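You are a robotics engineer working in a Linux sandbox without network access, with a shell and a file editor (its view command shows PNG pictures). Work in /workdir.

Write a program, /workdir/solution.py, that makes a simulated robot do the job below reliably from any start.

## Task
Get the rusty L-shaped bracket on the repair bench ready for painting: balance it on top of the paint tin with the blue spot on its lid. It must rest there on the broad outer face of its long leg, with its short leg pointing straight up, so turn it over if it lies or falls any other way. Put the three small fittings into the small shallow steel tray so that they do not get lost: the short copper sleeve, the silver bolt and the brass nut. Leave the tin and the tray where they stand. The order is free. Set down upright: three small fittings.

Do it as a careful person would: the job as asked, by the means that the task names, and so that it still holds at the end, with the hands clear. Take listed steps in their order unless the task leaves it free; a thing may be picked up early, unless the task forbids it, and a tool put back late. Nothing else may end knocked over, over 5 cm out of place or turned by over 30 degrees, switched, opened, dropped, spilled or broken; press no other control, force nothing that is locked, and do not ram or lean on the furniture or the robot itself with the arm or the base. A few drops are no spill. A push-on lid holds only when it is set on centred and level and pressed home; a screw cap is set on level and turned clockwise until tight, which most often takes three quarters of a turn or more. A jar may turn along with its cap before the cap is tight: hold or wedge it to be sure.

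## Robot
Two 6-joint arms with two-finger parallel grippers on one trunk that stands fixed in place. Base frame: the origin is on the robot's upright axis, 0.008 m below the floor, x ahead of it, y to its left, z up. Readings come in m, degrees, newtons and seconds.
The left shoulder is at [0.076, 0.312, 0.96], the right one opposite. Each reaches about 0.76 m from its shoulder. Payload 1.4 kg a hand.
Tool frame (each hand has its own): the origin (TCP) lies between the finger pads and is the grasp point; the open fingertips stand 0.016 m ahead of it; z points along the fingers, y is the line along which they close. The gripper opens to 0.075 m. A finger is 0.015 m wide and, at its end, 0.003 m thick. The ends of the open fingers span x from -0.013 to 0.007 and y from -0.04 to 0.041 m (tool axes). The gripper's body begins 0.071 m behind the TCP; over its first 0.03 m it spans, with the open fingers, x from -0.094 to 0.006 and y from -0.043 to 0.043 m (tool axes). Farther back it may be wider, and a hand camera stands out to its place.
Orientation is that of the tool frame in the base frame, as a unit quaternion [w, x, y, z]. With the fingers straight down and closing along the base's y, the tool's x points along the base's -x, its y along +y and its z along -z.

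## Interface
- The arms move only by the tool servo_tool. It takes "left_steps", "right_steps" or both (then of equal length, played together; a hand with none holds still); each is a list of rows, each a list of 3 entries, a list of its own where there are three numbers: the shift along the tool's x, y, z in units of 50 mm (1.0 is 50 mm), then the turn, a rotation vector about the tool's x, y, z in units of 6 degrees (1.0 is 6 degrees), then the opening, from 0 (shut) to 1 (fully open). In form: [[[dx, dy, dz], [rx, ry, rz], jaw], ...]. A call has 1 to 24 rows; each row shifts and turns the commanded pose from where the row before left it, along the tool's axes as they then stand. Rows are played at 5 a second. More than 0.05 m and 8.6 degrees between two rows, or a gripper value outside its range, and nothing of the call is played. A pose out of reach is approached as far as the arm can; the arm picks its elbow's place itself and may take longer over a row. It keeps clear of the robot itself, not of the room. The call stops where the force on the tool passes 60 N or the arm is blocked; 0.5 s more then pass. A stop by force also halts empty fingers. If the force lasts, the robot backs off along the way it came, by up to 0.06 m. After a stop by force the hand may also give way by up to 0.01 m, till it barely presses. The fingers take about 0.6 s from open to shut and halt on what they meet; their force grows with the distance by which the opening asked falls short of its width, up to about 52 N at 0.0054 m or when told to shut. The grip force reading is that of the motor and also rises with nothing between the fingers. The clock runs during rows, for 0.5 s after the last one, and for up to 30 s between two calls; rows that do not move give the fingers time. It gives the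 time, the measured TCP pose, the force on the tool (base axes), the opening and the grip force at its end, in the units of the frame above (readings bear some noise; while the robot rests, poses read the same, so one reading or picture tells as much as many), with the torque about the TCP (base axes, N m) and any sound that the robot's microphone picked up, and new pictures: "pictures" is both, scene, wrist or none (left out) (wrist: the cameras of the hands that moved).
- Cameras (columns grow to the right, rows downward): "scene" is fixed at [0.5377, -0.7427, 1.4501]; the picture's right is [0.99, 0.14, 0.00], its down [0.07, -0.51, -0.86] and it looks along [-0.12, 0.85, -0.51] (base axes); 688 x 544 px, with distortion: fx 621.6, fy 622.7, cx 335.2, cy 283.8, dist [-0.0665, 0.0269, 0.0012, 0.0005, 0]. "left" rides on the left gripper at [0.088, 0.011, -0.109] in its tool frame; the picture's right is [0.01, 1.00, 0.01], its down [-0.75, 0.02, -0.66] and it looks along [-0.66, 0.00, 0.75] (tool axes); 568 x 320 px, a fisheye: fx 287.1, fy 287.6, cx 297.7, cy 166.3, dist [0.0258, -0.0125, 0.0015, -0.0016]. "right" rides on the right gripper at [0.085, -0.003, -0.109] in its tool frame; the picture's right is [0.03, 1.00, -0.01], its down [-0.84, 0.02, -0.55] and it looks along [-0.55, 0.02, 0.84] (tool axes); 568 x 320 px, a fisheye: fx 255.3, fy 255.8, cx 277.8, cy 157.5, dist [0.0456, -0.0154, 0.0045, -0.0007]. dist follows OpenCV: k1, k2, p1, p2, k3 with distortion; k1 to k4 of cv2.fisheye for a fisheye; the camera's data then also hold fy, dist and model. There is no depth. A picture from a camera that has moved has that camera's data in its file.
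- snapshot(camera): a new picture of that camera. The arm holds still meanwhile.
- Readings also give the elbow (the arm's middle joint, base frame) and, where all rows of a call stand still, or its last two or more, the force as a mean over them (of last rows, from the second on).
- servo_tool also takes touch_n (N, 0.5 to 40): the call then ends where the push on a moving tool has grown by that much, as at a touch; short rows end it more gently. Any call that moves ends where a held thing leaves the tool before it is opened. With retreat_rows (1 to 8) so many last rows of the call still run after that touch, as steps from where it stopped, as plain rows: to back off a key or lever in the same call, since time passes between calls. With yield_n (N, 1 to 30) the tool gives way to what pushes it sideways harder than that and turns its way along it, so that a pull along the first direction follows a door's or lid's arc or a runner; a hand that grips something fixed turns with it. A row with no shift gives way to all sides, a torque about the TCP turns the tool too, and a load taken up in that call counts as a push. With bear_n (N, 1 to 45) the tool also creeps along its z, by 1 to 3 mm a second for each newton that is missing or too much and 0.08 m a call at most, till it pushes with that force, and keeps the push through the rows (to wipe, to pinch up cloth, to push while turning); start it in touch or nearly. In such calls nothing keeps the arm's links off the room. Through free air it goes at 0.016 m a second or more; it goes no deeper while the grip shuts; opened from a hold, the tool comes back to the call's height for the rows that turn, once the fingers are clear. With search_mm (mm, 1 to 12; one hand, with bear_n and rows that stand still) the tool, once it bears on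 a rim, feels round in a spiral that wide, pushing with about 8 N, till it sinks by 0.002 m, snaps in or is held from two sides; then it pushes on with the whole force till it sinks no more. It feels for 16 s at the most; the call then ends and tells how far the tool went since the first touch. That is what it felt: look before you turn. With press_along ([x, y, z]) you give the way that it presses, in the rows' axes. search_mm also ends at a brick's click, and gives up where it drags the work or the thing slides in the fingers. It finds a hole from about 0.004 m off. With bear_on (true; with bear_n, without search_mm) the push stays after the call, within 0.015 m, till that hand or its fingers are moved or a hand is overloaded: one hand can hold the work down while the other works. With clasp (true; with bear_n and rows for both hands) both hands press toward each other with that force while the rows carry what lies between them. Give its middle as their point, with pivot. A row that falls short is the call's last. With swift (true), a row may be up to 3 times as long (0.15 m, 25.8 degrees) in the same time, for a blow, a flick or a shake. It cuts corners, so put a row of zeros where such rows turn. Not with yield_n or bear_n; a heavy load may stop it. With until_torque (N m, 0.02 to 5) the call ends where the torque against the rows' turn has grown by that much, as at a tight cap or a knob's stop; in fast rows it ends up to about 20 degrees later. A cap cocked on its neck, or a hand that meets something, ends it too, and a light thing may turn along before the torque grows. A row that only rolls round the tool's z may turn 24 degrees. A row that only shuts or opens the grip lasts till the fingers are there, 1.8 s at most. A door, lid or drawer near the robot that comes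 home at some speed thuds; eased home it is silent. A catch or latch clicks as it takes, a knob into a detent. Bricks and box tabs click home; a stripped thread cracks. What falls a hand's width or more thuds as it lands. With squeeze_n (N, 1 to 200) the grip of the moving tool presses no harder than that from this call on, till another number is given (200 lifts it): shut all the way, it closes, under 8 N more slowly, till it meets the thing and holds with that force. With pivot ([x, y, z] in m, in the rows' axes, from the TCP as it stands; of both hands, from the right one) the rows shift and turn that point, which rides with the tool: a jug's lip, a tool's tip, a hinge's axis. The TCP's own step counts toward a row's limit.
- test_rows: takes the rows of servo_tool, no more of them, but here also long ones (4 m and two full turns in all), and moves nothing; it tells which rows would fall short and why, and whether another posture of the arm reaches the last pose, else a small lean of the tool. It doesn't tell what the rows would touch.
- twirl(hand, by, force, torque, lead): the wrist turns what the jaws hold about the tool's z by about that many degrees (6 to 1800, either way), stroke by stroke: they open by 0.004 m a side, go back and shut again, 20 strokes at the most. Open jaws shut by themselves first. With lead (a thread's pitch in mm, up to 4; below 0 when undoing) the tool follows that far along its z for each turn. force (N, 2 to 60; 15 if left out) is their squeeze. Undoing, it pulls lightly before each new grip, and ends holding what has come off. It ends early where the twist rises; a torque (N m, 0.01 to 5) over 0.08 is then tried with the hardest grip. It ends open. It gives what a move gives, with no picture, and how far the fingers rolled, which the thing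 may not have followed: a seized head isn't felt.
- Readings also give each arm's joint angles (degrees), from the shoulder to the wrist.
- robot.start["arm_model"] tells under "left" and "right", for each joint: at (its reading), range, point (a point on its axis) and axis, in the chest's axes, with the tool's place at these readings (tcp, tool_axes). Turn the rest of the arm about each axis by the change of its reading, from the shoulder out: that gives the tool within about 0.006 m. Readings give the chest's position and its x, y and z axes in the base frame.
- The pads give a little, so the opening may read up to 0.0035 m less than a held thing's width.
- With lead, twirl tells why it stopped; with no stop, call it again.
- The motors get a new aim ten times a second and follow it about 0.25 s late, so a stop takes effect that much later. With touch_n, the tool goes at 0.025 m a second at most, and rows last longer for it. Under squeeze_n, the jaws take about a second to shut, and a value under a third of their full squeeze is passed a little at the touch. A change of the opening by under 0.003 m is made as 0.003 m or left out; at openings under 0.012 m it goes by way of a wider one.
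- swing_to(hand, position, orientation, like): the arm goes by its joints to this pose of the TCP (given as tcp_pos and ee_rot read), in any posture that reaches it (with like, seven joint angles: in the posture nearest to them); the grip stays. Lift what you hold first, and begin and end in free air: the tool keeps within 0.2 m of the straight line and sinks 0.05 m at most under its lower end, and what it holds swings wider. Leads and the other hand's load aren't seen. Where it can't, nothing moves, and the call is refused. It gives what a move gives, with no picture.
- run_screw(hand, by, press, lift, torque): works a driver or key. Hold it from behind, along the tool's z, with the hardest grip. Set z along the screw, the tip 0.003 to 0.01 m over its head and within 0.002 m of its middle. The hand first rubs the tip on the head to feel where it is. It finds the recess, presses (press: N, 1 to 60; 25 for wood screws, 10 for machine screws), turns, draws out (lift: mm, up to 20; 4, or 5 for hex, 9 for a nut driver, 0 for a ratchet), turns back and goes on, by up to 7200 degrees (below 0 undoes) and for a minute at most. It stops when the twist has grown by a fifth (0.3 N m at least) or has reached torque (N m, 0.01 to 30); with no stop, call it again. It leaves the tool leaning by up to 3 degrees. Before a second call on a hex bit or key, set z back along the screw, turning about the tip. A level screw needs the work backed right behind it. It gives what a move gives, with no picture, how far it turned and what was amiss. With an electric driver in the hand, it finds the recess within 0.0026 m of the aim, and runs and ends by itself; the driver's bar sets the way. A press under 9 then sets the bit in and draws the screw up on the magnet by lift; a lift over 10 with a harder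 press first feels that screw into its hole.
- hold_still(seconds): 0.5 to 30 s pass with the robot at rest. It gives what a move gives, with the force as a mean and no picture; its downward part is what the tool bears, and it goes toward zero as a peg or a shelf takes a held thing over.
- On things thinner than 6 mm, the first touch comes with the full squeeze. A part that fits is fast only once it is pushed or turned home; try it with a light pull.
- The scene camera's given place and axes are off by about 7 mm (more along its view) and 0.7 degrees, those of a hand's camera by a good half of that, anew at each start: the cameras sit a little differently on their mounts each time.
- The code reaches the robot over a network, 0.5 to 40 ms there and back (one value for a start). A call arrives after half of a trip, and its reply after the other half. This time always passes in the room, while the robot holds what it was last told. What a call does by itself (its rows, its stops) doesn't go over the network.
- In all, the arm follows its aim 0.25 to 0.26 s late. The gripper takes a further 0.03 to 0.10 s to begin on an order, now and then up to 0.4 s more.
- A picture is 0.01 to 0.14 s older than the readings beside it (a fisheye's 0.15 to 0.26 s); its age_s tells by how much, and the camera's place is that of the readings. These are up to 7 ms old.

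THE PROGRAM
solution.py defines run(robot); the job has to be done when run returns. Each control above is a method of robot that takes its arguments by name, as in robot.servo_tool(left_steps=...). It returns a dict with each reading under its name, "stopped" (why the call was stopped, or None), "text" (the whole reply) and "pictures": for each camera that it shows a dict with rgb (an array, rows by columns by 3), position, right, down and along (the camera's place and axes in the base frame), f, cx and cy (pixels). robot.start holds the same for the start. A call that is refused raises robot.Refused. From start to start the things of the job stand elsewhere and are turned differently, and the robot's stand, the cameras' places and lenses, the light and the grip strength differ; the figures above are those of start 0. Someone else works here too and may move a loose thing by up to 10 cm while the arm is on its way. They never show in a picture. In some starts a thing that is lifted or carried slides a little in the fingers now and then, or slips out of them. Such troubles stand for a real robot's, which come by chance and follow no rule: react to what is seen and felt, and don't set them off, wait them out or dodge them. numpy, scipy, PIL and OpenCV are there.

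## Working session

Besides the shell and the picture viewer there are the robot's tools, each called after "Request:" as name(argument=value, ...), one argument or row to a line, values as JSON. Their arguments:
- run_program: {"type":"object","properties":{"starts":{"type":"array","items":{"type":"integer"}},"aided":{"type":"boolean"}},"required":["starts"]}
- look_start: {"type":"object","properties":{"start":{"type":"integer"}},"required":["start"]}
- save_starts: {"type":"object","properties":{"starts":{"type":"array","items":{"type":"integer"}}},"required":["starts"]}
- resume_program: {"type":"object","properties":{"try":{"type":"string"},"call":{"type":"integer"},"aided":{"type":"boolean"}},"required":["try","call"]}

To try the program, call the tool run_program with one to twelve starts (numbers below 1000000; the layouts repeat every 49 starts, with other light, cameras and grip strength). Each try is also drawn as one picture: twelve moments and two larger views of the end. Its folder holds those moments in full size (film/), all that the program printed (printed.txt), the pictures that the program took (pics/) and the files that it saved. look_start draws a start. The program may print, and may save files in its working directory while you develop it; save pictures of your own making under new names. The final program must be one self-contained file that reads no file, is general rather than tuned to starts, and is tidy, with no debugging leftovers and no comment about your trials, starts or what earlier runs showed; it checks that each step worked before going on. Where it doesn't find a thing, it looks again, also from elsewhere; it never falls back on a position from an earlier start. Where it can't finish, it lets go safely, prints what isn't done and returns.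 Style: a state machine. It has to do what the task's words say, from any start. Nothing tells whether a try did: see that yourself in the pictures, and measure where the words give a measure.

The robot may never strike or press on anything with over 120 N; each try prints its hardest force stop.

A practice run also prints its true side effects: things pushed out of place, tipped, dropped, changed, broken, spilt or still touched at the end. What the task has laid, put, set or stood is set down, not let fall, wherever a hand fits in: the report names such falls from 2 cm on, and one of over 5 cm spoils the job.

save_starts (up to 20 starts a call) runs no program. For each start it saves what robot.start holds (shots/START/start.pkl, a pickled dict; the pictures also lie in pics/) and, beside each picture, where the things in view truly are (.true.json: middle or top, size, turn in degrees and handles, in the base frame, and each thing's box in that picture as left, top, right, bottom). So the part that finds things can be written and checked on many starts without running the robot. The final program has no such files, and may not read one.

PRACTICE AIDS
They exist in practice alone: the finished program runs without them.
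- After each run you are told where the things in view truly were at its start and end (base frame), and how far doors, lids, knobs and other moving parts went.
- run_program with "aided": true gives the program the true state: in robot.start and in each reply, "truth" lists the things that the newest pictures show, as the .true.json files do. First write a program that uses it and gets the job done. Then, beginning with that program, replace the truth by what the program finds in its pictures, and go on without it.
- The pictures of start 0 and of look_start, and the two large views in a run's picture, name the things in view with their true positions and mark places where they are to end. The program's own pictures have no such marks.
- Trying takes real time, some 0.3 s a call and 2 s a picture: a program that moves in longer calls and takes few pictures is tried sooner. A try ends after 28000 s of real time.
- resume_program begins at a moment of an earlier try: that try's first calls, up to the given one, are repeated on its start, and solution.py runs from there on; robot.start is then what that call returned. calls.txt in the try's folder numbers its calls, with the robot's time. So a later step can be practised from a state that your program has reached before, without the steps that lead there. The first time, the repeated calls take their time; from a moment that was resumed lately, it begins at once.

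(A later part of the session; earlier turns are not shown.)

```bash
cd /workdir && cat src/l_job.py
```

```text
# ----------------------------------------------------------------------------------- state machine

class State(enum.Enum):
    SURVEY = enum.auto()
    FIND = enum.auto()
    INSPECT = enum.auto()
    CHOOSE = enum.auto()
    APPROACH = enum.auto()
    GRIP = enum.auto()
    DRAG = enum.auto()
    LIFT = enum.auto()
    CARRY = enum.auto()
    REPLAN = enum.auto()
    SET_DOWN = enum.auto()
    RELEASE = enum.auto()
    RECOVER = enum.auto()
    CHECK = enum.auto()
    FINISH = enum.auto()
    DONE = enum.auto()


class Job:
    """Each state has a method of the same name, which does one step, checks it and returns the next state."""

    MOST_SETBACKS = 6
    MOST_TRIES = 6
    MOST_REPLANS = 4

    def __init__(self, robot):
        self.robot = robot
        self.world = World(robot)
        self.things = self.world.things
        self.finder = Finder(self.world)
        self.planner = Planner(self.world)
        self.plan = None        # the transfer under way
        self.visit = None       # set while the hand is down among the things
        self.trouble = None
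        self.checked = False
        self.tries = Counter()
        self.setbacks = self.replans = 0

    def run(self):
        state = State.SURVEY
        while state is not State.DONE:
            note(state.name)
            try:
                state = getattr(self, state.name.lower())()
            except (Trouble, self.robot.Refused) as trouble:
                print(f"{state.name}: {trouble}")
                note("TROUBLE", trouble)
                self.trouble = trouble
                self.setbacks += 1
                state = State.DONE if state is State.FINISH else State.RECOVER

    def survey(self):
        world = self.world
        for arm in world.arms:
            raised = shifted(arm.pose, max(1.02 - arm.pose[Z, 3], 0) * UP)
            arm.follow([*arm.linkage.inverse(np.linspace(arm.pose, raised, 4)), world.home(arm)])
            arm.anchor_aim()
        for azimuths in ([-35, 0, 30], [-70, 60, 85]):
            world.sweep(azimuths)
            if self.finder.locate_bench(tolerance=30):
                break
        else:
            return State.FINISH
        self.finder.look_for(TIN)
        self.finder.locate_bench(tolerance=6)
        for kind in LOOSE:
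            self.finder.find(kind)
        self.finder.find_cards()
        return State.INSPECT

    def find(self):
        kind = self.finder.missing[0]
        self.finder.look_for(kind)
        self.finder.find(kind)
        return State.INSPECT

    def inspect(self):
        if self.finder.missing:
            return State.FIND
        for kind in LOOSE:
            if kind in self.finder.unsure:
                self.finder.inspect(kind)
                return State.INSPECT
        return State.CHOOSE

    def is_done(self, kind):
        if kind is not BRACKET:
            return self.world.in_tray(kind) and self.things[kind].rest == 0
        if BRACKET not in self.things or TIN not in self.things:
            return False
        bracket, tin = self.things[BRACKET], self.things[TIN]
        off_centre = length(bracket.outward([[BRACKET_BALANCE, 0, 0]]) - tin.outward([TIN_LID * UP]))[0]
        return bracket.rest == 0 and off_centre < 30 * MM

    def undone(self):
        return [kind for kind in (*FITTINGS, BRACKET) if not self.is_done(kind)]

    def choose(self):
        waiting = [self.things[kind] for kind in self.undone()
                   if kind in self.things and GOAL[kind] in self.things and self.tries[kind] < self.MOST_TRIES]
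        self.plan = self.planner.next_transfer(waiting)
        if self.plan is None:
            return State.FINISH if self.checked else State.CHECK
        note("plan", self.plan.thing.kind.name, self.plan.thing.rest, "drag" if self.plan.dragged else self.plan.support.kind.name, self.plan.arm.side, round(self.plan.cost, 1), "w", round(self.plan.width / MM), [((self.plan.arm.linkage.inverse(v.tool) / DEG).round(), round(v.opening / MM), round(v.tool[Z, Y], 2)) for v in (self.plan.take, self.plan.put)])
        self.tries[self.plan.thing.kind] += 1
        self.checked = False
        self.replans = 0
        return State.APPROACH

    def look_from(self, visit):
        """Brings the hand in front of a place, and checks in a picture that nothing there has moved."""
        arm = self.plan.arm
        self.world.travel(arm, arm.linkage.inverse(visit.outside))
        arm.settle(visit.outside)
        view = self.world.photograph(arm)
        if arm.load is not None:
            self.check_load(view)
        moved = self.finder.review(view, visit.tool[:3, 3])
        if moved:
            raise Trouble(f"the {moved[0].name} is not where it was")

    def approach(self):
        plan = self.plan
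        self.world.park(self.world.other(plan.arm))
        plan.arm.set_jaws(plan.take.opening)
        self.look_from(plan.take)
        thing = self.things[plan.thing.kind]
        plan.take.tool, plan.thing = shifted(plan.take.tool, thing.position - plan.thing.position), thing
        return State.GRIP

    def grip(self):
        plan, arm, take, kind = self.plan, self.plan.arm, self.plan.take, self.plan.thing.kind
        self.visit = take
        self.finder.doubt(kind)
        slant = abs(take.tool[Z, Y])
        short = arm.feel_towards(shifted(take.tool, slant * (take.opening - plan.width) / 2 * UP), -take.back)
        if slant > 0.1 and short < 5 * MM:
            arm.set_jaws(plan.width + 5 * MM)
            short = arm.feel_towards(take.tool, -UP, beyond=2 * MM) - 2 * MM
        note("arrived", round(short / MM, 1), (take.tool - arm.pose)[:3, 3] / MM, rotation_vector((invert(take.tool) @ arm.pose)[:3, :3]) / DEG)
        if short > 5 * MM:
            raise Trouble(f"the hand was held up on its way to the {kind.name}")
        arm.set_jaws(0, squeeze_n=200 if kind is BRACKET else 35)
        note("shut", arm.opening, round(plan.width, 4), arm.reply[arm.side + "_grasp_force"])
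        if not self.fingers_hold():
            raise Trouble(f"the fingers did not meet the {kind.name} as they should")
        miss = (invert(take.tool) @ arm.pose)[:3, 3] * [1, 0, 1]
        arm.load = replace(plan.thing, pose=shifted(invert(take.tool) @ plan.thing.pose, -miss))
        del self.things[kind]
        self.finder.unsure.discard(kind)
        return State.DRAG if plan.dragged else State.LIFT

    def fingers_hold(self):
        opening, width = self.plan.arm.opening, self.plan.width
        return (min(width - 4 * MM, 3 * MM) if self.plan.dragged else 0.9 * width - 4 * MM) < opening < 1.1 * width + 3 * MM

    def check_load(self, view):
        arm = self.plan.arm
        arm.load = self.finder.in_hand(arm, view)
        too_thin_to_feel = self.plan.width < 5 * MM
        if not self.fingers_hold() or too_thin_to_feel and arm.load.seen > 0.2 and arm.load.score < 0.25:
            raise Slipped(f"the {arm.load.kind.name} is not in the fingers")

    def drag(self):
        plan, arm = self.plan, self.plan.arm
        plan.put.tool = shifted(plan.take.tool, (plan.put.tool - plan.take.tool)[:3, 3] * [1, 1, 0])
        self.visit = plan.put
        arm.glide(plan.take.tool, plan.put.tool, pace=0.15)
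        arm.feel_towards(plan.put.tool, -UP, beyond=2 * MM)
        return State.RELEASE

    def lift(self):
        self.draw_back()
        self.check_load(self.world.photograph(self.plan.arm))
        return State.CARRY

    def draw_back(self):
        visit, self.visit = self.visit, None
        if visit is not None:
            self.plan.arm.glide(shifted(visit.tool, (self.plan.arm.pose - visit.tool)[:3, 3]), visit.outside)

    def carry(self):
        plan = self.plan
        self.look_from(plan.put)
        support = self.things[plan.support.kind]
        plan.placed = replace(plan.placed, pose=shifted(plan.placed.pose, support.position - plan.support.position))
        plan.support = support
        arriving = replace(plan.placed, pose=plan.put.tool @ plan.arm.load.pose)
        if length(arriving.corners - plan.placed.corners).max() > 6 * MM and self.replans < self.MOST_REPLANS:
            return State.REPLAN
        plan.put.tool = shifted(plan.put.tool, plan.placed.position - arriving.position)
        return State.SET_DOWN

    def replan(self):
        """Finds a new place for the thing as it now lies in the fingers: its goal, else the bench, else where it was."""
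        plan, arm = self.plan, self.plan.arm
        held = replace(arm.load, pose=arm.pose @ arm.load.pose)
        grip = {arm: (arm.pose[None], np.array([plan.width]), np.zeros(1))}
        self.replans += 1
        new = None
        if not self.finder.unsure:
            new = self.planner.best_to_goal(held, grip) if self.replans < self.MOST_REPLANS - 1 else None
            for rest in range(len(held.kind.rests)):
                new = new or next(self.planner.to_bench(held, [rest], arm.linkage.base, grip), None)
        if new is None:
            plan.put, plan.placed, plan.support = copy.copy(plan.take), plan.thing, self.things[MACHINES]
        else:
            plan.put, plan.placed, plan.support = new.put, new.placed, new.support
        note("replan", new is not None, plan.support.kind.name, plan.placed.rest)
        return State.CARRY

    def set_down(self):
        arm, put = self.plan.arm, self.plan.put
        self.visit = put
        short = arm.feel_towards(shifted(put.tool, 4 * MM * UP), -put.back)
        if short < 5 * MM:
            short = arm.feel_towards(put.tool, -UP, beyond=10 * MM)
        note("down", round(short / MM, 1), (put.tool - arm.pose)[:3, 3] / MM, arm.reply[arm.side + "_ft_force"])
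        if short > 6 * MM and self.replans < self.MOST_REPLANS:
            raise Trouble(f"the {arm.load.kind.name} met something on its way down")
        arm.nudge(5 * MM * UP)
        return State.RELEASE

    def release(self):
        plan, arm = self.plan, self.plan.arm
        arm.load, self.things[plan.placed.kind] = None, plan.placed
        self.finder.doubt(plan.placed.kind)
        self.open_and_draw_back()
        self.finder.inspect(plan.placed.kind)
        self.finder.review(self.world.views[-1], plan.placed.position)
        return State.INSPECT

    def open_and_draw_back(self):
        if self.visit is not None:
            self.plan.arm.set_jaws(self.visit.opening)
            self.draw_back()

    def recover(self):
        """Backs the hand away. With a thing in it, a new place is sought; without, things are looked at again."""
        if self.setbacks > self.MOST_SETBACKS or MACHINES not in self.things:
            return State.FINISH
        if self.plan is not None and self.plan.arm.load is not None:
            arm = self.plan.arm
            if self.fingers_hold() and not isinstance(self.trouble, Slipped):
                self.draw_back()
                return State.REPLAN
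            self.finder.lose(replace(arm.load, pose=arm.pose @ arm.load.pose))
            arm.load = None
        self.open_and_draw_back()
        return State.INSPECT

    def check(self):
        """A last look at the tray and at the tin."""
        self.checked = True
        for kind in (TIN, TRAY):
            for view in self.finder.look_at(self.things[kind], 1) if kind in self.things else ():
                self.finder.review(view, self.things[kind].position)
        return State.INSPECT

    def finish(self):
        for arm in self.world.arms:
            self.world.park(arm)
        print("not done:", [kind.name for kind in self.undone()])
        return State.DONE


def run(robot):
    Job(robot).run()
```

```bash
cd /workdir && cat src/k_plan.py
```

```text
# ---------------------------------------------------------------------------------------- planning

STAND_OFF = 45 * MM


@dataclass
class Visit:
    """How the hand comes to a thing, or leaves it."""

    tool: np.ndarray    # the hand's pose at the thing
    back: np.ndarray    # the direction in which it draws back
    opening: float

    @property
    def outside(self):
        return shifted(self.tool, STAND_OFF * self.back)


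@dataclass
class Transfer:
    """One pick and place."""

    arm: Arm
    thing: Thing
    width: float
    take: Visit
    put: Visit
    placed: Thing       # the thing as it is to stand
    support: Thing      # what it is to stand on
    cost: float = 0.0
    dragged: bool = False


def pinches(thing, dragging):
    """Where the fingers may meet a thing, in its own frame: rows of centre, closing direction, width and cost."""
    def rows(part, centres, directions, misfit=0.0):
        centres, directions = np.array(centres, float), np.array(directions, float)
        table = np.c_[directions, np.ptp(part.corners @ directions.T, axis=0), misfit + np.zeros(len(directions))]
        return [np.r_[centre[:3] * MM, sign * row[:3], row[3], row[4] + centre[3]]
                for centre in centres for row in table for sign in (1, -1)]

    kind = thing.kind
    slants = np.arange(-48, 49, 6) * DEG if dragging and thing.rest == 0 else np.zeros(1)
    if kind is BRACKET:
        long_leg, short_leg = kind.parts
        found = (rows(short_leg, [(-78.5, y, z, abs(y) / 10 + abs(z - 36) / 25) for y in (-7, 0, 7) for z in (20, 32, 42, 52)], [(1, 0, 0)])
                 + rows(short_leg, [(-74, 0, z, abs(z - 32) / 20) for z in (20, 32, 42, 50)], [(0, 1, 0)], 0.8)
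                 + rows(long_leg, [(-21, 0, 1.5, 1)], [(0, 0, 1)]))
        if dragging or thing.rest > 2:
            found += rows(long_leg, [(x, 0, 1.5, 1 + abs(x + 21) / 60) for x in (-45, -21, 20, 60)], [(0, 1, 0)])
        return np.array(found)
    if kind is BOLT:
        head, shank = kind.parts
        slants = slants if dragging else np.array([-16, -8, 0, 8, 16]) * DEG
        across = turn(X, slants)[..., Y]
        found = (rows(shank, [(x, 0, 0, abs(x + 5) / 15) for x in (-11, -5, 4, 13, 21)], across, 2 * np.abs(slants))
                 + rows(Solid(kind.corners), [(0, 0, 0, 1.5)], [kind.rests[0][X, :3]]))
        for skew in np.array([0, -18, 18, -36, 36] if dragging else []) * DEG:
            found += rows(head, [(-24, 0, 0, 0.5), (-26, 0, 0, 1)], across @ turn(Z, skew), 4 * abs(skew))
        return np.array(found)
    around, slant = grid(np.arange(0, 180, 7.5) * DEG, slants).T
    directions = (turn(Z, around) @ turn(Y, slant))[..., X]
    if kind is NUT:
        return np.array(rows(kind.parts[0], [(0, 0, 0, 0)], directions, (np.abs(around % (60 * DEG) / DEG - 30) / 14) ** 2))
    return np.array(rows(kind.parts[0], [(0, 0, z, abs(z - 1) / 8) for z in (-5, 0, 5, 9, 13)], directions))


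def holds(thing, dragging=False):
    """All the ways of holding a thing as it rests: the tool's poses, the widths and the costs."""
    table = pinches(thing, dragging)
    slant = np.abs(table[:, 3:6] @ thing.pose[Z, :3])
    table = table[slant < (0.8 if dragging else max(slant.min() + 0.1, 0.3))]
    which, lean = grid(np.arange(len(table)), np.r_[-78:-44:2, -44:72:4] * DEG).T
    table = table[which.astype(int)]
    closing = table[:, 3:6] @ thing.pose[:3, :3].T
    sideways = unit(np.cross(UP, closing))
    rotation = np.stack([sideways, closing, np.cross(sideways, closing)], -1) @ turn(Y, lean)
    tools = make_pose(rotation, thing.outward(table[:, :3]) - rotation @ [0.5 * MM, 0, 10 * MM])
    widths = table[:, 6] * thing.size
    tools[:, Z, 3] += np.maximum(thing.foot + 0.8 * MM - fingertip_height(tools, widths), 0)
    return tools, widths, table[:, 7] + 4 * np.abs(closing[:, Z])


def awkwardness(arm, joints):
    """The cost of postures; infinite where they are out of reach."""
    margin = arm.margin(joints)
    lean = np.pi - joints[..., 1:4].sum(-1)
    cost = (0.6 * (lean - 20 * DEG) ** 2 + 0.5 * joints[..., 4] ** 2 + 0.12 * joints[..., 5] ** 2
            + 0.6 * ramp(margin, 10 * DEG, 0))
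    return np.where(margin > 0, cost, np.inf)


def tightness(gaps):
    return np.where(gaps > 1 * MM, 4 * ramp(gaps, 14 * MM, 0) ** 2, np.inf)


def standing(thing, frame, places, rest=0, step=10):
    """The thing's poses at the given places of a frame, turned every way."""
    resting = make_pose(thing.kind.rests[rest][:3, :3], thing.kind.rests[rest][:3, 3] * thing.size)
    ways = make_pose(turn(Z, np.arange(0, 360, step) * DEG)) @ resting
    if thing.kind in (NUT, SLEEVE) and thing.rest != rest:
        ways = np.r_[ways, ways @ make_pose(turn(X, np.pi))]
    return (frame @ make_pose(position=places)[:, None] @ ways).reshape(-1, 4, 4)


class Planner:
    """Chooses the arm, the grip and the place for moving a thing."""

    def __init__(self, world):
        self.world = world

    def supposing(self, thing):
        """A planner for the world as it would be with this thing in it."""
        world = copy.copy(self.world)
        world.things = {**world.things, thing.kind: thing}
        return Planner(world)

    def shortlist(self, costs, count):
        """The cheapest choices, followed by others at random."""
        order = np.argsort(costs)
        return np.r_[order[:count // 2], self.world.random.permutation(order[count // 2:])[:count // 2]]

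    def hand_costs(self, arm, tools, widths, others, extra, most):
        """Adds the costs of the hand's poses to the extra ones. Only so many poses are tried; the rest are ruled out."""
        joints = arm.linkage.inverse(tools)
        camera = (tools @ arm.hand.mount[:, 3])[:, Z] - self.world.height
        costs = extra + awkwardness(arm, joints) + ramp(camera, 28 * MM, 10 * MM)
        tried = np.flatnonzero(np.isfinite(costs) & (camera > 10 * MM))
        tried = tried[self.shortlist(costs[tried], most)]
        around, below = self.world.gaps(arm, joints[tried], widths[tried] + 10 * MM, things=others)
        clear = below + 5 * MM * np.abs(tools[tried, Z, Y]) > 0
        totals = np.full(len(tools), np.inf)
        totals[tried[clear]] = (costs[tried] + tightness(around))[clear]
        return totals

    def grips(self, arm, thing, dragging=False):
        """The holds that this arm can take."""
        tools, widths, costs = holds(thing, dragging)
        costs = self.hand_costs(arm, tools, widths, self.world.apart_from(thing.kind), costs, 900)
        usable = np.flatnonzero(np.isfinite(costs))
        own, _ = self.world.gaps(arm, arm.linkage.inverse(tools[usable]), widths[usable] + 10 * MM, things=[thing])
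        usable = usable[own > 0.5 * MM]
        return tools[usable], widths[usable], costs[usable]

    def visit(self, arm, thing, tool, width, lifted=True):
        """The roomiest straight way for the hand to and from a thing, and for the thing in the hand."""
        others = self.world.apart_from(thing.kind)
        upward = unit(UP - tool[Z, Y] * tool[:3, Y])
        best, best_room = None, 0.0
        for share in (0.25, 0.0, 0.6, 1.0):
            back = unit((1 - share) * upward - share * tool[:3, Z])
            shifts = np.linspace(0, STAND_OFF, 10)[:, None] * back
            joints = arm.linkage.inverse(shifted(tool, shifts))
            if arm.margin(joints).min() < 0:
                continue
            passing = self.room(thing, shifted(thing.pose, shifts * lifted))
            loaded = passing[1:].min() + max(2 * MM - passing[0], 0)
            for spare in np.array([26, 16, 10]) * MM:
                opening = min(width + spare, FULL_OPENING)
                empty = self.world.gaps(arm, joints, opening, things=others + [thing])[0].min()
                room = min(empty, 8 * MM) * min(loaded, 8 * MM)
                if empty > 0.5 * MM and room > 1.15 * best_room:
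                    best, best_room = Visit(tool, back, opening), room
        return best

    def transfers(self, thing, goals, goal_costs, support, given=None):
        """Yields ways of taking the thing to different goals, cheap ones first.

        Where grips are given for each arm, they count as taken already."""
        grips = given or {arm: self.grips(arm, thing) for arm in self.world.arms}
        choices = []
        for arm, (tools, widths, costs) in grips.items():
            grip, goal = grid(self.shortlist(costs, 80), self.shortlist(goal_costs, 1200)).astype(int).T
            puts = goals[goal] @ (invert(thing.pose) @ tools)[grip]
            totals = self.hand_costs(arm, puts, widths[grip], self.world.apart_from(thing.kind), costs[grip] + goal_costs[goal], 1500)
            choices += [(totals[k], arm, grip[k], goals[goal[k]], puts[k]) for k in np.flatnonzero(np.isfinite(totals))]
        takes, offered, failures = {}, [], 0
        for cost, arm, grip, goal, put_tool in sorted(choices, key=lambda choice: choice[0]):
            if any(length((goal - other)[:3, 3]) < thing.kind.radius / 2 + 4 * MM for other in offered):
                continue
            tool, width = grips[arm][0][grip], grips[arm][1][grip]
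            if (arm, grip) not in takes:
                takes[arm, grip] = Visit(tool, UP, width) if given else self.visit(arm, thing, tool, width)
            if takes[arm, grip] and failures < 60:
                placed = replace(thing, pose=goal)
                put = self.visit(arm, placed, put_tool, width)
                failures += put is None
                if put:
                    offered.append(goal)
                    yield Transfer(arm, thing, width, takes[arm, grip], put, placed, support, cost)

    def room(self, thing, poses):
        """The thing's distance from all the others, at each pose."""
        skin = carry(poses, thing.kind.skin * thing.size)
        return np.min([other.gap(skin, 0.0, 80 * MM) for other in self.world.apart_from(thing.kind)], 0)

    def goals(self, thing):
        """The poses in which the job wants the thing, their costs, and what it then stands on."""
        if thing.kind is BRACKET:
            tin = self.world.things[TIN]
            poses = standing(thing, tin.pose, np.array([[0, 0, TIN_LID * tin.size]]), step=5)
            which, drawn_in = grid(np.arange(len(poses)), np.array([0, 8, 16, 22]) * MM).T
            poses = poses[which.astype(int)] @ make_pose(position=np.outer(BRACKET_BALANCE + drawn_in, [-thing.size, 0, 0]))
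            return poses, tightness(self.room(thing, shifted(poses, 14 * MM * UP))) + (drawn_in / (9 * MM)) ** 2, tin
        tray = self.world.things[TRAY]
        places = grid(np.linspace(-33, 33, 13) * MM, np.linspace(-18, 18, 9) * MM, [TRAY_FLOOR])
        poses = standing(thing, tray.pose, places, step=15)
        room = self.room(thing, poses)
        poses, room = poses[room > 3 * MM], room[room > 3 * MM]
        spots = carry(tray.pose, places + 5 * MM * UP)
        free = np.min([other.gap(spots[:, None], 0.0) for other in self.world.apart_from(thing.kind)], 0)
        left_over = np.minimum(free, Solid(thing.kind.corners).distance(carry(invert(poses), spots))).max(1, initial=0)
        return poses, tightness(room) + 3 * bool(self.to_follow(thing)) * ramp(left_over, 32 * MM, 16 * MM), tray

    def to_follow(self, thing):
        """The fittings that will have to share the tray with this thing."""
        return [kind for kind in FITTINGS if thing.kind in FITTINGS and kind is not thing.kind and not self.world.in_tray(kind)]

    def later_costs(self, placed):
        """What it would cost to set down the remaining fittings, however they may then be held."""
        if not self.to_follow(placed):
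            return 0.0
        later, kind = self.supposing(placed), self.to_follow(placed)[0]
        thing = Thing(kind, kind.rests[0])
        grips = dict.fromkeys(self.world.arms, holds(thing))
        transfer = next(later.transfers(thing, *later.goals(thing), grips), None)
        return transfer.cost + later.later_costs(transfer.placed) if transfer else 30.0

    def to_goal(self, thing, given=None):
        return self.transfers(thing, *self.goals(thing), given)

    def best_to_goal(self, thing, given=None):
        choices = itertools.islice(self.to_goal(thing, given), 6 if self.to_follow(thing) else 1)
        return min(choices, key=lambda transfer: transfer.cost + self.later_costs(transfer.placed), default=None)

    def spot_costs(self, thing, poses, shoulder, radius):
        """The costs of leaving the thing on the bench: it should lie free, and within the radius of the shoulder."""
        room = self.room(thing, poses)
        from_edge = self.world.things[MACHINES].inward(carry(poses, thing.kind.corners))[..., X].min(1) - BENCH_TOP.low[X]
        costs = (25 * np.maximum(length((poses[:, :3, 3] - shoulder)[:, :2]) - radius, 0) + 4 * ramp(room, 80 * MM, 0)
                 + 2 * ramp(from_edge, 0.1, 0) + 2 * length(poses[:, :3, 3] - thing.position))
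        return np.where((room > 8 * MM) & (from_edge > 20 * MM), costs, np.inf)

    def to_bench(self, thing, rests, shoulder, given=None):
        bench = self.world.things[MACHINES]
        places = grid(np.arange(-0.29, -0.06, 0.04), np.arange(-0.62, 0.4, 0.04), [0])
        places = places[length(bench.outward(places) - thing.position) < 0.5]
        poses = np.concatenate([standing(thing, bench.pose, places, rest, step=20) for rest in rests])
        costs = self.spot_costs(thing, poses, shoulder, 0.47)
        return self.transfers(thing, poses[np.isfinite(costs)], costs[np.isfinite(costs)], bench, given)

    def goal_shoulder(self, thing):
        target = self.world.things[TIN if thing.kind is BRACKET else TRAY].position
        return min((arm.linkage.base for arm in self.world.arms), key=lambda base: length(base - target))

    def righting(self, thing):
        """Sets a thing that has fallen over upright on the bench, or at least one step nearer to that."""
        for rests in [[0], [1, 2], [3]][:(0, 1, 1, 2, 3)[thing.rest]]:
            transfer = next(self.to_bench(thing, rests, self.goal_shoulder(thing)), None)
            if transfer:
                return transfer
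        return None

    def relay(self, thing):
        """Moves the thing to a spot from which it can go on with another grip or the other arm."""
        for transfer in itertools.islice(self.to_bench(thing, [thing.rest], self.goal_shoulder(thing)), 8):
            later = self.supposing(transfer.placed)
            if next(later.to_goal(transfer.placed), None) or later.righting(transfer.placed):
                return transfer
        return None

    def drag(self, thing):
        """Slides a thing along the bench that is hemmed in, or too far off for level jaws: slanted ones reach farther."""
        others = self.world.apart_from(thing.kind)
        choices = [(cost, arm, tool, width) for arm in self.world.arms
                   for tool, width, cost in zip(*self.grips(arm, thing, dragging=True))]
        for k in self.shortlist([choice[0] for choice in choices], 30):
            cost, arm, tool, width = choices[k]
            take = self.visit(arm, thing, tool, width, lifted=False)
            angle, distance = grid(np.arange(-90, 91, 15) * DEG, np.arange(0.03, 0.15, 0.02)).T
            shifts = turn(Z, angle) @ unit((arm.linkage.base - thing.position) * [1, 1, 0]) * distance[:, None]
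            costs = self.spot_costs(thing, shifted(thing.pose, shifts), arm.linkage.base, 0.62)
            for shift in shifts[np.argsort(costs)[:np.isfinite(costs).sum()]] if take else ():
                path = np.linspace(0, 1, 16)[:, None] * shift
                joints = arm.linkage.inverse(shifted(tool, path))
                gaps = np.minimum(self.room(thing, shifted(thing.pose, path)), self.world.gaps(arm, joints, width, things=others)[0])
                if arm.margin(joints).min() > 0 and gaps.min() >= min(gaps[0], 4 * MM):
                    placed = replace(thing, pose=shifted(thing.pose, shift))
                    put = self.visit(arm, placed, shifted(tool, shift), width, lifted=False)
                    if put:
                        return Transfer(arm, thing, width, take, put, placed, self.world.things[MACHINES], cost, dragged=True)
        return None

    def next_transfer(self, things):
        """What to do next: bring a thing to its goal, or else prepare for that."""
        direct = [transfer for thing in things for transfer in itertools.islice(self.to_goal(thing), 1)]
        if direct:
            return self.best_to_goal(direct[0].thing) or direct[0]
        steps = (step(thing) for step in (self.righting, self.relay, self.drag) for thing in things)
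        return next(filter(None, steps), None)
```

```bash
cd /workdir && cat src/h_motion.py src/i_world.py
```

```text
# ------------------------------------------------------------------------------------------ motion

class Trouble(Exception):
    """A step did not go as planned."""


class Slipped(Trouble):
    """A thing has left the fingers."""


def finger_balls():
    """Small balls over both faces of one finger. They grow towards the root, to leave a margin there."""
    stations = gripper_parts(0)[0].reshape(-1, 4, 3)[::-1]
    balls = []
    for z in np.array([16, 12, 7, 1, -6, -14, -23, -33, -45, -58, -71]) * MM:
        front, back, thick = (np.interp(z, stations[:, 0, Z], stations[:, k, axis]) for k, axis in ((0, X), (2, X), (1, Y)))
        radius = (16 * MM - z) * 0.06
        count = int(np.ceil((front - back) / (5 * MM + 2 * radius))) + 1
        balls.append(grid(np.linspace(back, front, count), [radius / 2, thick], [z], [radius]))
    return np.concatenate(balls)


FINGER_BALLS = finger_balls()
PALM_BALLS = np.r_[grid(np.linspace(-88, -2, 5), np.linspace(-38, 38, 5), [-83], [19]), grid([-84], [0], [-104], [20]),
                   grid([-44], [0], np.linspace(-112, -190, 4), [38])] * MM


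def fingertip_height(tool, opening):
    """The height of the fingertips' lowest corner."""
    x, y, z = np.moveaxis(tool[..., Z, :3], -1, 0)
    return tool[..., Z, 3] + np.minimum(7 * x, -6 * x) * MM + 16 * MM * z - np.abs(y) * (opening / 2 + 3 * MM)


class Arm:
    """Moves one arm. Its poses and joint angles are the true ones, with the reading errors taken out."""

    def __init__(self, robot, side):
        self.robot = robot
        self.side = side
        self.reply = robot.start
        self.hand = HandModel(side, robot.start)
        self.aim = self.hand.read_pose(robot.start)
        self.aim_is_exact = False
        self.jaws = FULL_OPENING
        self.slack = np.zeros(6)
        self.load = None

    @property
    def linkage(self):
        return self.hand.linkage

    @property
    def joints(self):
        read = self.hand.read_joints(self.reply)
        return read + self.hand.joint_error(read) + self.slack

    @property
    def pose(self):
        return self.linkage.forward(self.joints)

    @property
    def opening(self):
        return self.reply[self.side + "_grip_width"]

    def as_read(self, joints):
        return joints - self.hand.joint_error(joints) - self.slack

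    def margin(self, joints):
        """How far the joints are from their limits; a straight arm counts as out of reach."""
        read = joints - self.hand.joint_error(self.hand.read_joints(self.reply))
        return np.minimum(self.linkage.margin(read), joints[..., 2] - Linkage.LOWEST[2])

    def posture(self, azimuth, radius, height, pitch, roll=0.0, yaw=0.0):
        """The tool's pose at a place given about the shoulder, leaning outward by the pitch."""
        heading = turn(Z, azimuth)
        position = heading[..., X] * np.expand_dims(radius, -1) + self.linkage.base
        position[..., Z] = height
        return make_pose(heading @ turn(Y, np.pi - pitch) @ turn(X, yaw) @ turn(Z, roll), position)

    def balls(self, joints, opening):
        """Centres and radii of balls that fill the hand and the arm."""
        points, axes, tool = self.linkage.chain(joints)
        camera = carry(self.hand.mount, [[0, 0, -12 * MM]])[0]
        stalk = np.linspace([-0.02, 0, -0.118, 0.011], [*camera, 0.011], 8)
        local = np.r_[FINGER_BALLS, FINGER_BALLS * [1, -1, 1, 1], PALM_BALLS, stalk, [[*camera, 0.012]]]
        shoulder, elbow, pitch, yaw = (points[..., j, :] for j in (1, 2, 3, 4))
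        motors = np.stack([yaw - 0.045 * axes[..., 4, :], yaw - 0.072 * axes[..., 4, :], pitch], -2)
        links = [np.linspace(start, end, 6, axis=-2) for start, end in ((elbow, pitch), ((shoulder + elbow) / 2, elbow))]
        centres = np.concatenate([carry(tool, local[:, :3]), motors, *links], -2)
        spread = (tool[..., :3, Y] * np.expand_dims(opening, -1) / 2)[..., None, :]
        centres[..., :2 * len(FINGER_BALLS), :] += np.repeat([1, -1], len(FINGER_BALLS))[:, None] * spread
        return centres, np.r_[local[:, 3], np.full(15, 0.048)]

    def call(self, control, **arguments):
        self.reply = getattr(self.robot, control)(**arguments)
        if self.reply["stopped"] or "out of reach" in self.reply["text"]:
            self.aim, self.aim_is_exact = self.hand.read_pose(self.reply), False
            raise Trouble(f"the {self.side} arm stopped: {self.reply['stopped'] or 'out of reach'}")

    def play(self, aims, **options):
        """Sends the commanded pose through the given poses, one row each."""
        steps = invert(np.array([self.aim, *aims[:-1]])) @ aims
        rows = [[(step[:3, 3] / 0.05).tolist(), (rotation_vector(step[:3, :3]) / (6 * DEG)).tolist(),
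                 float(self.jaws / FULL_OPENING)] for step in steps]
        for first in range(0, len(rows), 24):
            self.call("servo_tool", **{self.side + "_steps": rows[first:first + 24]}, **options)
        self.aim = aims[-1]

    def anchor_aim(self):
        """Names the commanded pose outright, since rows only add to it. For free air only."""
        q = self.hand.nominal.inverse(self.aim) / DEG
        sign = -1 if self.side == "left" else 1
        self.call("swing_to", hand=self.side, position=self.aim[:3, 3].tolist(),
                  orientation=np.roll(Rotation.from_matrix(self.aim[:3, :3]).as_quat(), 1).tolist(),
                  like=np.r_[sign * q[0], q[1], 0, q[2], q[3], 90 + sign * q[4], sign * q[5]].tolist())
        self.aim_is_exact = True

    def follow(self, route, pace=1.0):
        """Moves through the given joint angles, starting and ending gently."""
        nominal = self.hand.nominal
        corners = [nominal.inverse(self.aim), *np.clip(self.as_read(np.array(route)), Linkage.LOWEST - DEG, Linkage.HIGHEST + DEG)]
        fine = np.concatenate([np.linspace(a, b, 12) for a, b in zip(corners, corners[1:])])
        poses = nominal.forward(fine)
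        steps = invert(poses[:-1]) @ poses[1:]
        effort = np.maximum(length(steps[:, :3, 3]) / 0.045, length(rotation_vector(steps[:, :3, :3])) / (8 * DEG))
        effort = np.r_[0, np.cumsum(effort + 1e-9)]
        time = np.linspace(0, 1, int(1.35 * effort[-1] / pace) + 3)[1:]
        progress = effort[-1] * (time - 0.33 * np.sin(2 * np.pi * time) / (2 * np.pi))
        self.play(nominal.forward(np.stack([np.interp(progress, effort, q) for q in fine.T], -1)))

    def glide(self, start, end, pace=0.4):
        """Moves the TCP along a straight line between two poses of the same orientation."""
        self.follow(self.linkage.inverse(np.linspace(start, end, 6)[1:]), pace)

    def nudge(self, shift):
        nominal = self.hand.nominal
        joints = np.clip(nominal.inverse(shifted(self.aim, shift)), Linkage.LOWEST - DEG, Linkage.HIGHEST + DEG)
        self.play(nominal.forward(np.linspace(nominal.inverse(self.aim), joints, 2 + int(length(shift) / (8 * MM)))[1:]))

    def settle(self, goal, tolerance=1.5 * MM):
        """Takes out what the soft joints leave between the TCP and its goal."""
        for _ in range(5):
            miss = (goal - self.pose)[:3, 3]
            if length(miss) > tolerance:
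                self.nudge(0.8 * miss)

    def feel_towards(self, goal, way, beyond=0.0):
        """Goes on in small steps till the goal is passed by so much or the hand is held up; returns what is left."""
        left, sent = [], [0.0]
        for _ in range(30):
            miss = (goal - self.pose)[:3, 3]
            left.append(miss @ way)
            since = np.flatnonzero(sent[-1] - np.array(sent) >= 5.5 * MM)
            lag = (self.aim - self.hand.read_pose(self.reply))[:3, 3] @ way
            held_up = len(since) > 0 and left[since[-1]] - left[-1] < 1.5 * MM and lag > 9 * MM
            if held_up or left[-1] + beyond < 0.5 * MM:
                break
            step = min(max(0.4 * left[-1], 2 * MM), left[-1] + beyond)
            self.nudge(step * way + 0.7 * (miss - left[-1] * way))
            sent.append(sent[-1] + step)
        return left[-1]

    def set_jaws(self, opening, **options):
        self.jaws = float(np.clip(opening, 0, FULL_OPENING))
        self.play([self.aim] * 3, **options)

    def picture(self):
        self.play([self.aim] * 2, pictures="wrist")
        return View(self.hand, self.reply)
# ------------------------------------------------------------------------------------------- world

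class World:
    """What is known of the bench and the things on it, and how to move and look among them."""

    def __init__(self, robot):
        self.arms = [Arm(robot, side) for side in ("left", "right")]
        self.calibration = Calibration([arm.hand for arm in self.arms])
        self.views = self.calibration.views
        self.things = {}
        self.random = np.random.default_rng(0)

    @property
    def height(self):
        return self.calibration.height

    def other(self, arm):
        return self.arms[1 - self.arms.index(arm)]

    def apart_from(self, *kinds):
        return [thing for thing in self.things.values() if thing.kind not in kinds]

    def in_tray(self, kind):
        if kind not in self.things or TRAY not in self.things:
            return False
        corners = self.things[TRAY].inward(self.things[kind].corners)
        return (np.abs(corners[:, :2]) < TRAY.parts[0].high[:2] - MM).all()

    def gaps(self, arm, joints, opening, load=None, things=None):
        """For each set of joint angles: the least distance from the things, and that from the bench top."""
        if len(joints) == 0:
            return np.zeros(0), np.zeros(0)
        centres, radii = arm.balls(joints, opening)
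        if load is not None:
            skin = load.outward(load.kind.skin)
            centres = np.concatenate([carry(arm.linkage.forward(joints), skin), centres], -2)
            radii = np.r_[np.zeros(len(skin)), radii]
        things = self.things.values() if things is None else things
        theirs, their_radii = self.other(arm).balls(self.other(arm).joints, FULL_OPENING)
        theirs = theirs[their_radii > 0.03]
        apart = length(centres[:, ::-3, None] - theirs) - radii[::-3, None] - 0.11
        own_base = length(centres[:, :-15, :2] - arm.linkage.base[:2]) - radii[:-15] - 0.075
        gaps = [thing.gap(centres, radii) for thing in things] + [apart.min((1, 2)), own_base.min(1)]
        return np.min(gaps, 0), (centres[..., Z] - radii).min(-1) - self.height

    def route(self, arm, goal):
        """A clear way to the goal: straight, or by way of places above and nearer to the shoulder."""
        def lifted(joints, up, back):
            pose = shifted(arm.linkage.forward(joints), turn(Z, joints[0]) @ [-back, 0, up])
            error = joints - arm.as_read(joints)
            return np.clip(arm.linkage.inverse(pose), Linkage.LOWEST + error, Linkage.HIGHEST + error)

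        start = arm.joints
        opening = max(arm.opening, arm.jaws)
        ends = np.minimum(*self.gaps(arm, np.array([start, goal]), opening, arm.load))
        detours = grid([0, 0.04, 0.09, 0.15, 0.22], [0, 0.07, 0.16, 0.28])
        for leave, arrive in sorted(itertools.product(detours, repeat=2), key=lambda pair: np.sum(pair)):
            corners = [start, lifted(start, *leave), lifted(goal, *arrive), goal]
            path = np.concatenate([np.linspace(a, b, 2 + int(np.abs((b - a) * [1, 1, 1, 0.5, 0.5, 0.4]).max() / (2 * DEG)))
                                   for a, b in zip(corners, corners[1:])])
            from_ends = length(arm.linkage.forward(path)[:, None, :3, 3] - arm.linkage.forward([start, goal])[:, :3, 3])
            needed = np.minimum((ends - 2 * MM + 0.15 * from_ends).min(1), 20 * MM)
            if all((np.minimum(*self.gaps(arm, path[k::4], opening, arm.load)) >= needed[k::4]).all() for k in range(4)):
                return corners[1:]
        return None

    def travel(self, arm, goal):
        route = self.route(arm, goal)
        if route is None:
            raise Trouble(f"no clear way for the {arm.side} arm")
        arm.follow(route, pace=1.0 if arm.load is None else 0.7)
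        if not arm.aim_is_exact:
            arm.anchor_aim()

    def home(self, arm):
        outward = 35 * DEG * np.sign(arm.linkage.base[Y])
        return arm.linkage.inverse(arm.posture(outward, 0.28, 1.11, 28 * DEG))

    def park(self, arm):
        if np.abs(arm.joints - self.home(arm)).max() > 5 * DEG:
            self.travel(arm, self.home(arm))

    def photograph(self, arm):
        """Takes a picture and refines the calibration by it. The known things follow the older pictures."""
        view = arm.picture()
        before, height = np.array([old.pose for old in self.views]), self.height
        self.calibration.add(view)
        if MACHINES in self.things:
            self.calibration.adjust()
            arm.slack = view.slack.copy()
            moves = np.array([old.pose for old in self.views[:-1]]) @ invert(before)
            for kind, thing in self.things.items():
                move = np.average(moves, 0, length(before[:, :3, 3] - thing.position) ** -2)
                position = np.r_[(move @ thing.pose)[:2, 3], thing.position[Z] + self.height - height]
                self.things[kind] = replace(thing, pose=make_pose(turn(Z, move[Y, X]) @ thing.pose[:3, :3], position))
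            view.compare_with_wood(self.bench_points(15 * MM))
        return view

    def bench_points(self, spacing):
        """Points all over the free part of the bench."""
        machines = self.things[MACHINES]
        points = machines.outward(grid(*[np.arange(WORK_AREA[0, k], WORK_AREA[1, k], spacing) for k in (X, Y)], [2 * MM]))
        return points[machines.gap(points[:, None], 0.0) > 0]

    def sweep(self, azimuths):
        """Pictures from well above the bench and close to the shoulders, where nothing can be in the way."""
        for arm in self.arms:
            side = np.sign(arm.linkage.base[Y])
            middle = np.median(azimuths)
            for azimuth, roll in [(middle - 10, 75), (middle - 10, -75)] + [(azimuth, 0) for azimuth in azimuths]:
                pose = arm.posture(side * azimuth * DEG, 0.29, 1.12, 32 * DEG, side * roll * DEG)
                arm.follow([arm.linkage.inverse(pose)])
                self.photograph(arm)
            arm.follow([self.home(arm)])

    def sharpness(self, hand, cameras, opening, points, hidden_by):
        """How finely cameras at the given poses show the points from above, in pixels a millimetre."""
        sight = points - cameras[:, None, :3, 3]
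        pixels = hand.lens.project(sight @ cameras[:, :3, :3])
        clear = ramp(ndimage.distance_transform_edt(np.pad(hand.open_view(opening), 1))[1:-1, 1:-1], 5, 25)
        fine = sample(clear, pixels) * np.sqrt(np.maximum(-unit(sight)[..., Z], 0)) * 0.27 / np.maximum(length(sight), 0.15)
        for k, camera in enumerate(cameras):
            for thing in hidden_by:
                fine[k] *= ~thing.hides(camera[:3, 3], points)
        return fine

    def look(self, points, earlier=(), arms=None):
        """Takes the picture that adds most to what the earlier views show of the points."""
        screens = [self.things[kind] for kind in (MACHINES, TIN) if kind in self.things]
        known = [(self.sharpness(view.hand, view.pose[None], view.opening, points, screens)[0], unit(points - view.eye))
                 for view in earlier]

        def gain(arm, joints, hidden_by):
            cameras = arm.linkage.forward(joints) @ arm.hand.mount
            directions = unit(points - cameras[:, None, :3, 3])
            before = sum(fine ** 2 * (0.3 + np.exp(8 * ((directions * old).sum(-1) - 1))) for fine, old in known)
            fine = self.sharpness(arm.hand, cameras, arm.opening, points, hidden_by)
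            return np.log1p(fine ** 2 / (0.1 + before)).mean(1) / (1 + 0.06 * length(joints - arm.joints))

        choices = []
        lowest = 0.165 if UNSEEN in self.things else 0.04
        for arm in arms or self.arms:
            targets = self.random.choice(points, 1500) - arm.linkage.base
            aside, short, height, pitch, roll, yaw = self.random.uniform(
                [-25 * DEG, -0.03, lowest, -5 * DEG, -112 * DEG, -25 * DEG],
                [25 * DEG, 0.32, lowest + 0.12, 60 * DEG, 112 * DEG, 25 * DEG], (len(targets), 6)).T
            joints = arm.linkage.inverse(arm.posture(np.arctan2(targets[:, Y], targets[:, X]) + aside,
                                                     length(targets[:, :2]) - short, self.height + height, pitch, roll, yaw))
            joints = joints[arm.margin(joints) > 2 * DEG]
            joints = joints[np.argsort(-gain(arm, joints, []))[:150]]
            joints = joints[np.minimum(*self.gaps(arm, joints, arm.opening, arm.load)) > 25 * MM][:25]
            choices += zip(gain(arm, joints, screens), [arm] * len(joints), joints)
        for worth, arm, joints in sorted(choices, key=lambda choice: -choice[0])[:5]:
            if worth > 0:
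                self.park(self.other(arm))
                if self.route(arm, joints) is not None:
                    self.travel(arm, joints)
                    return self.photograph(arm)
        return None
```

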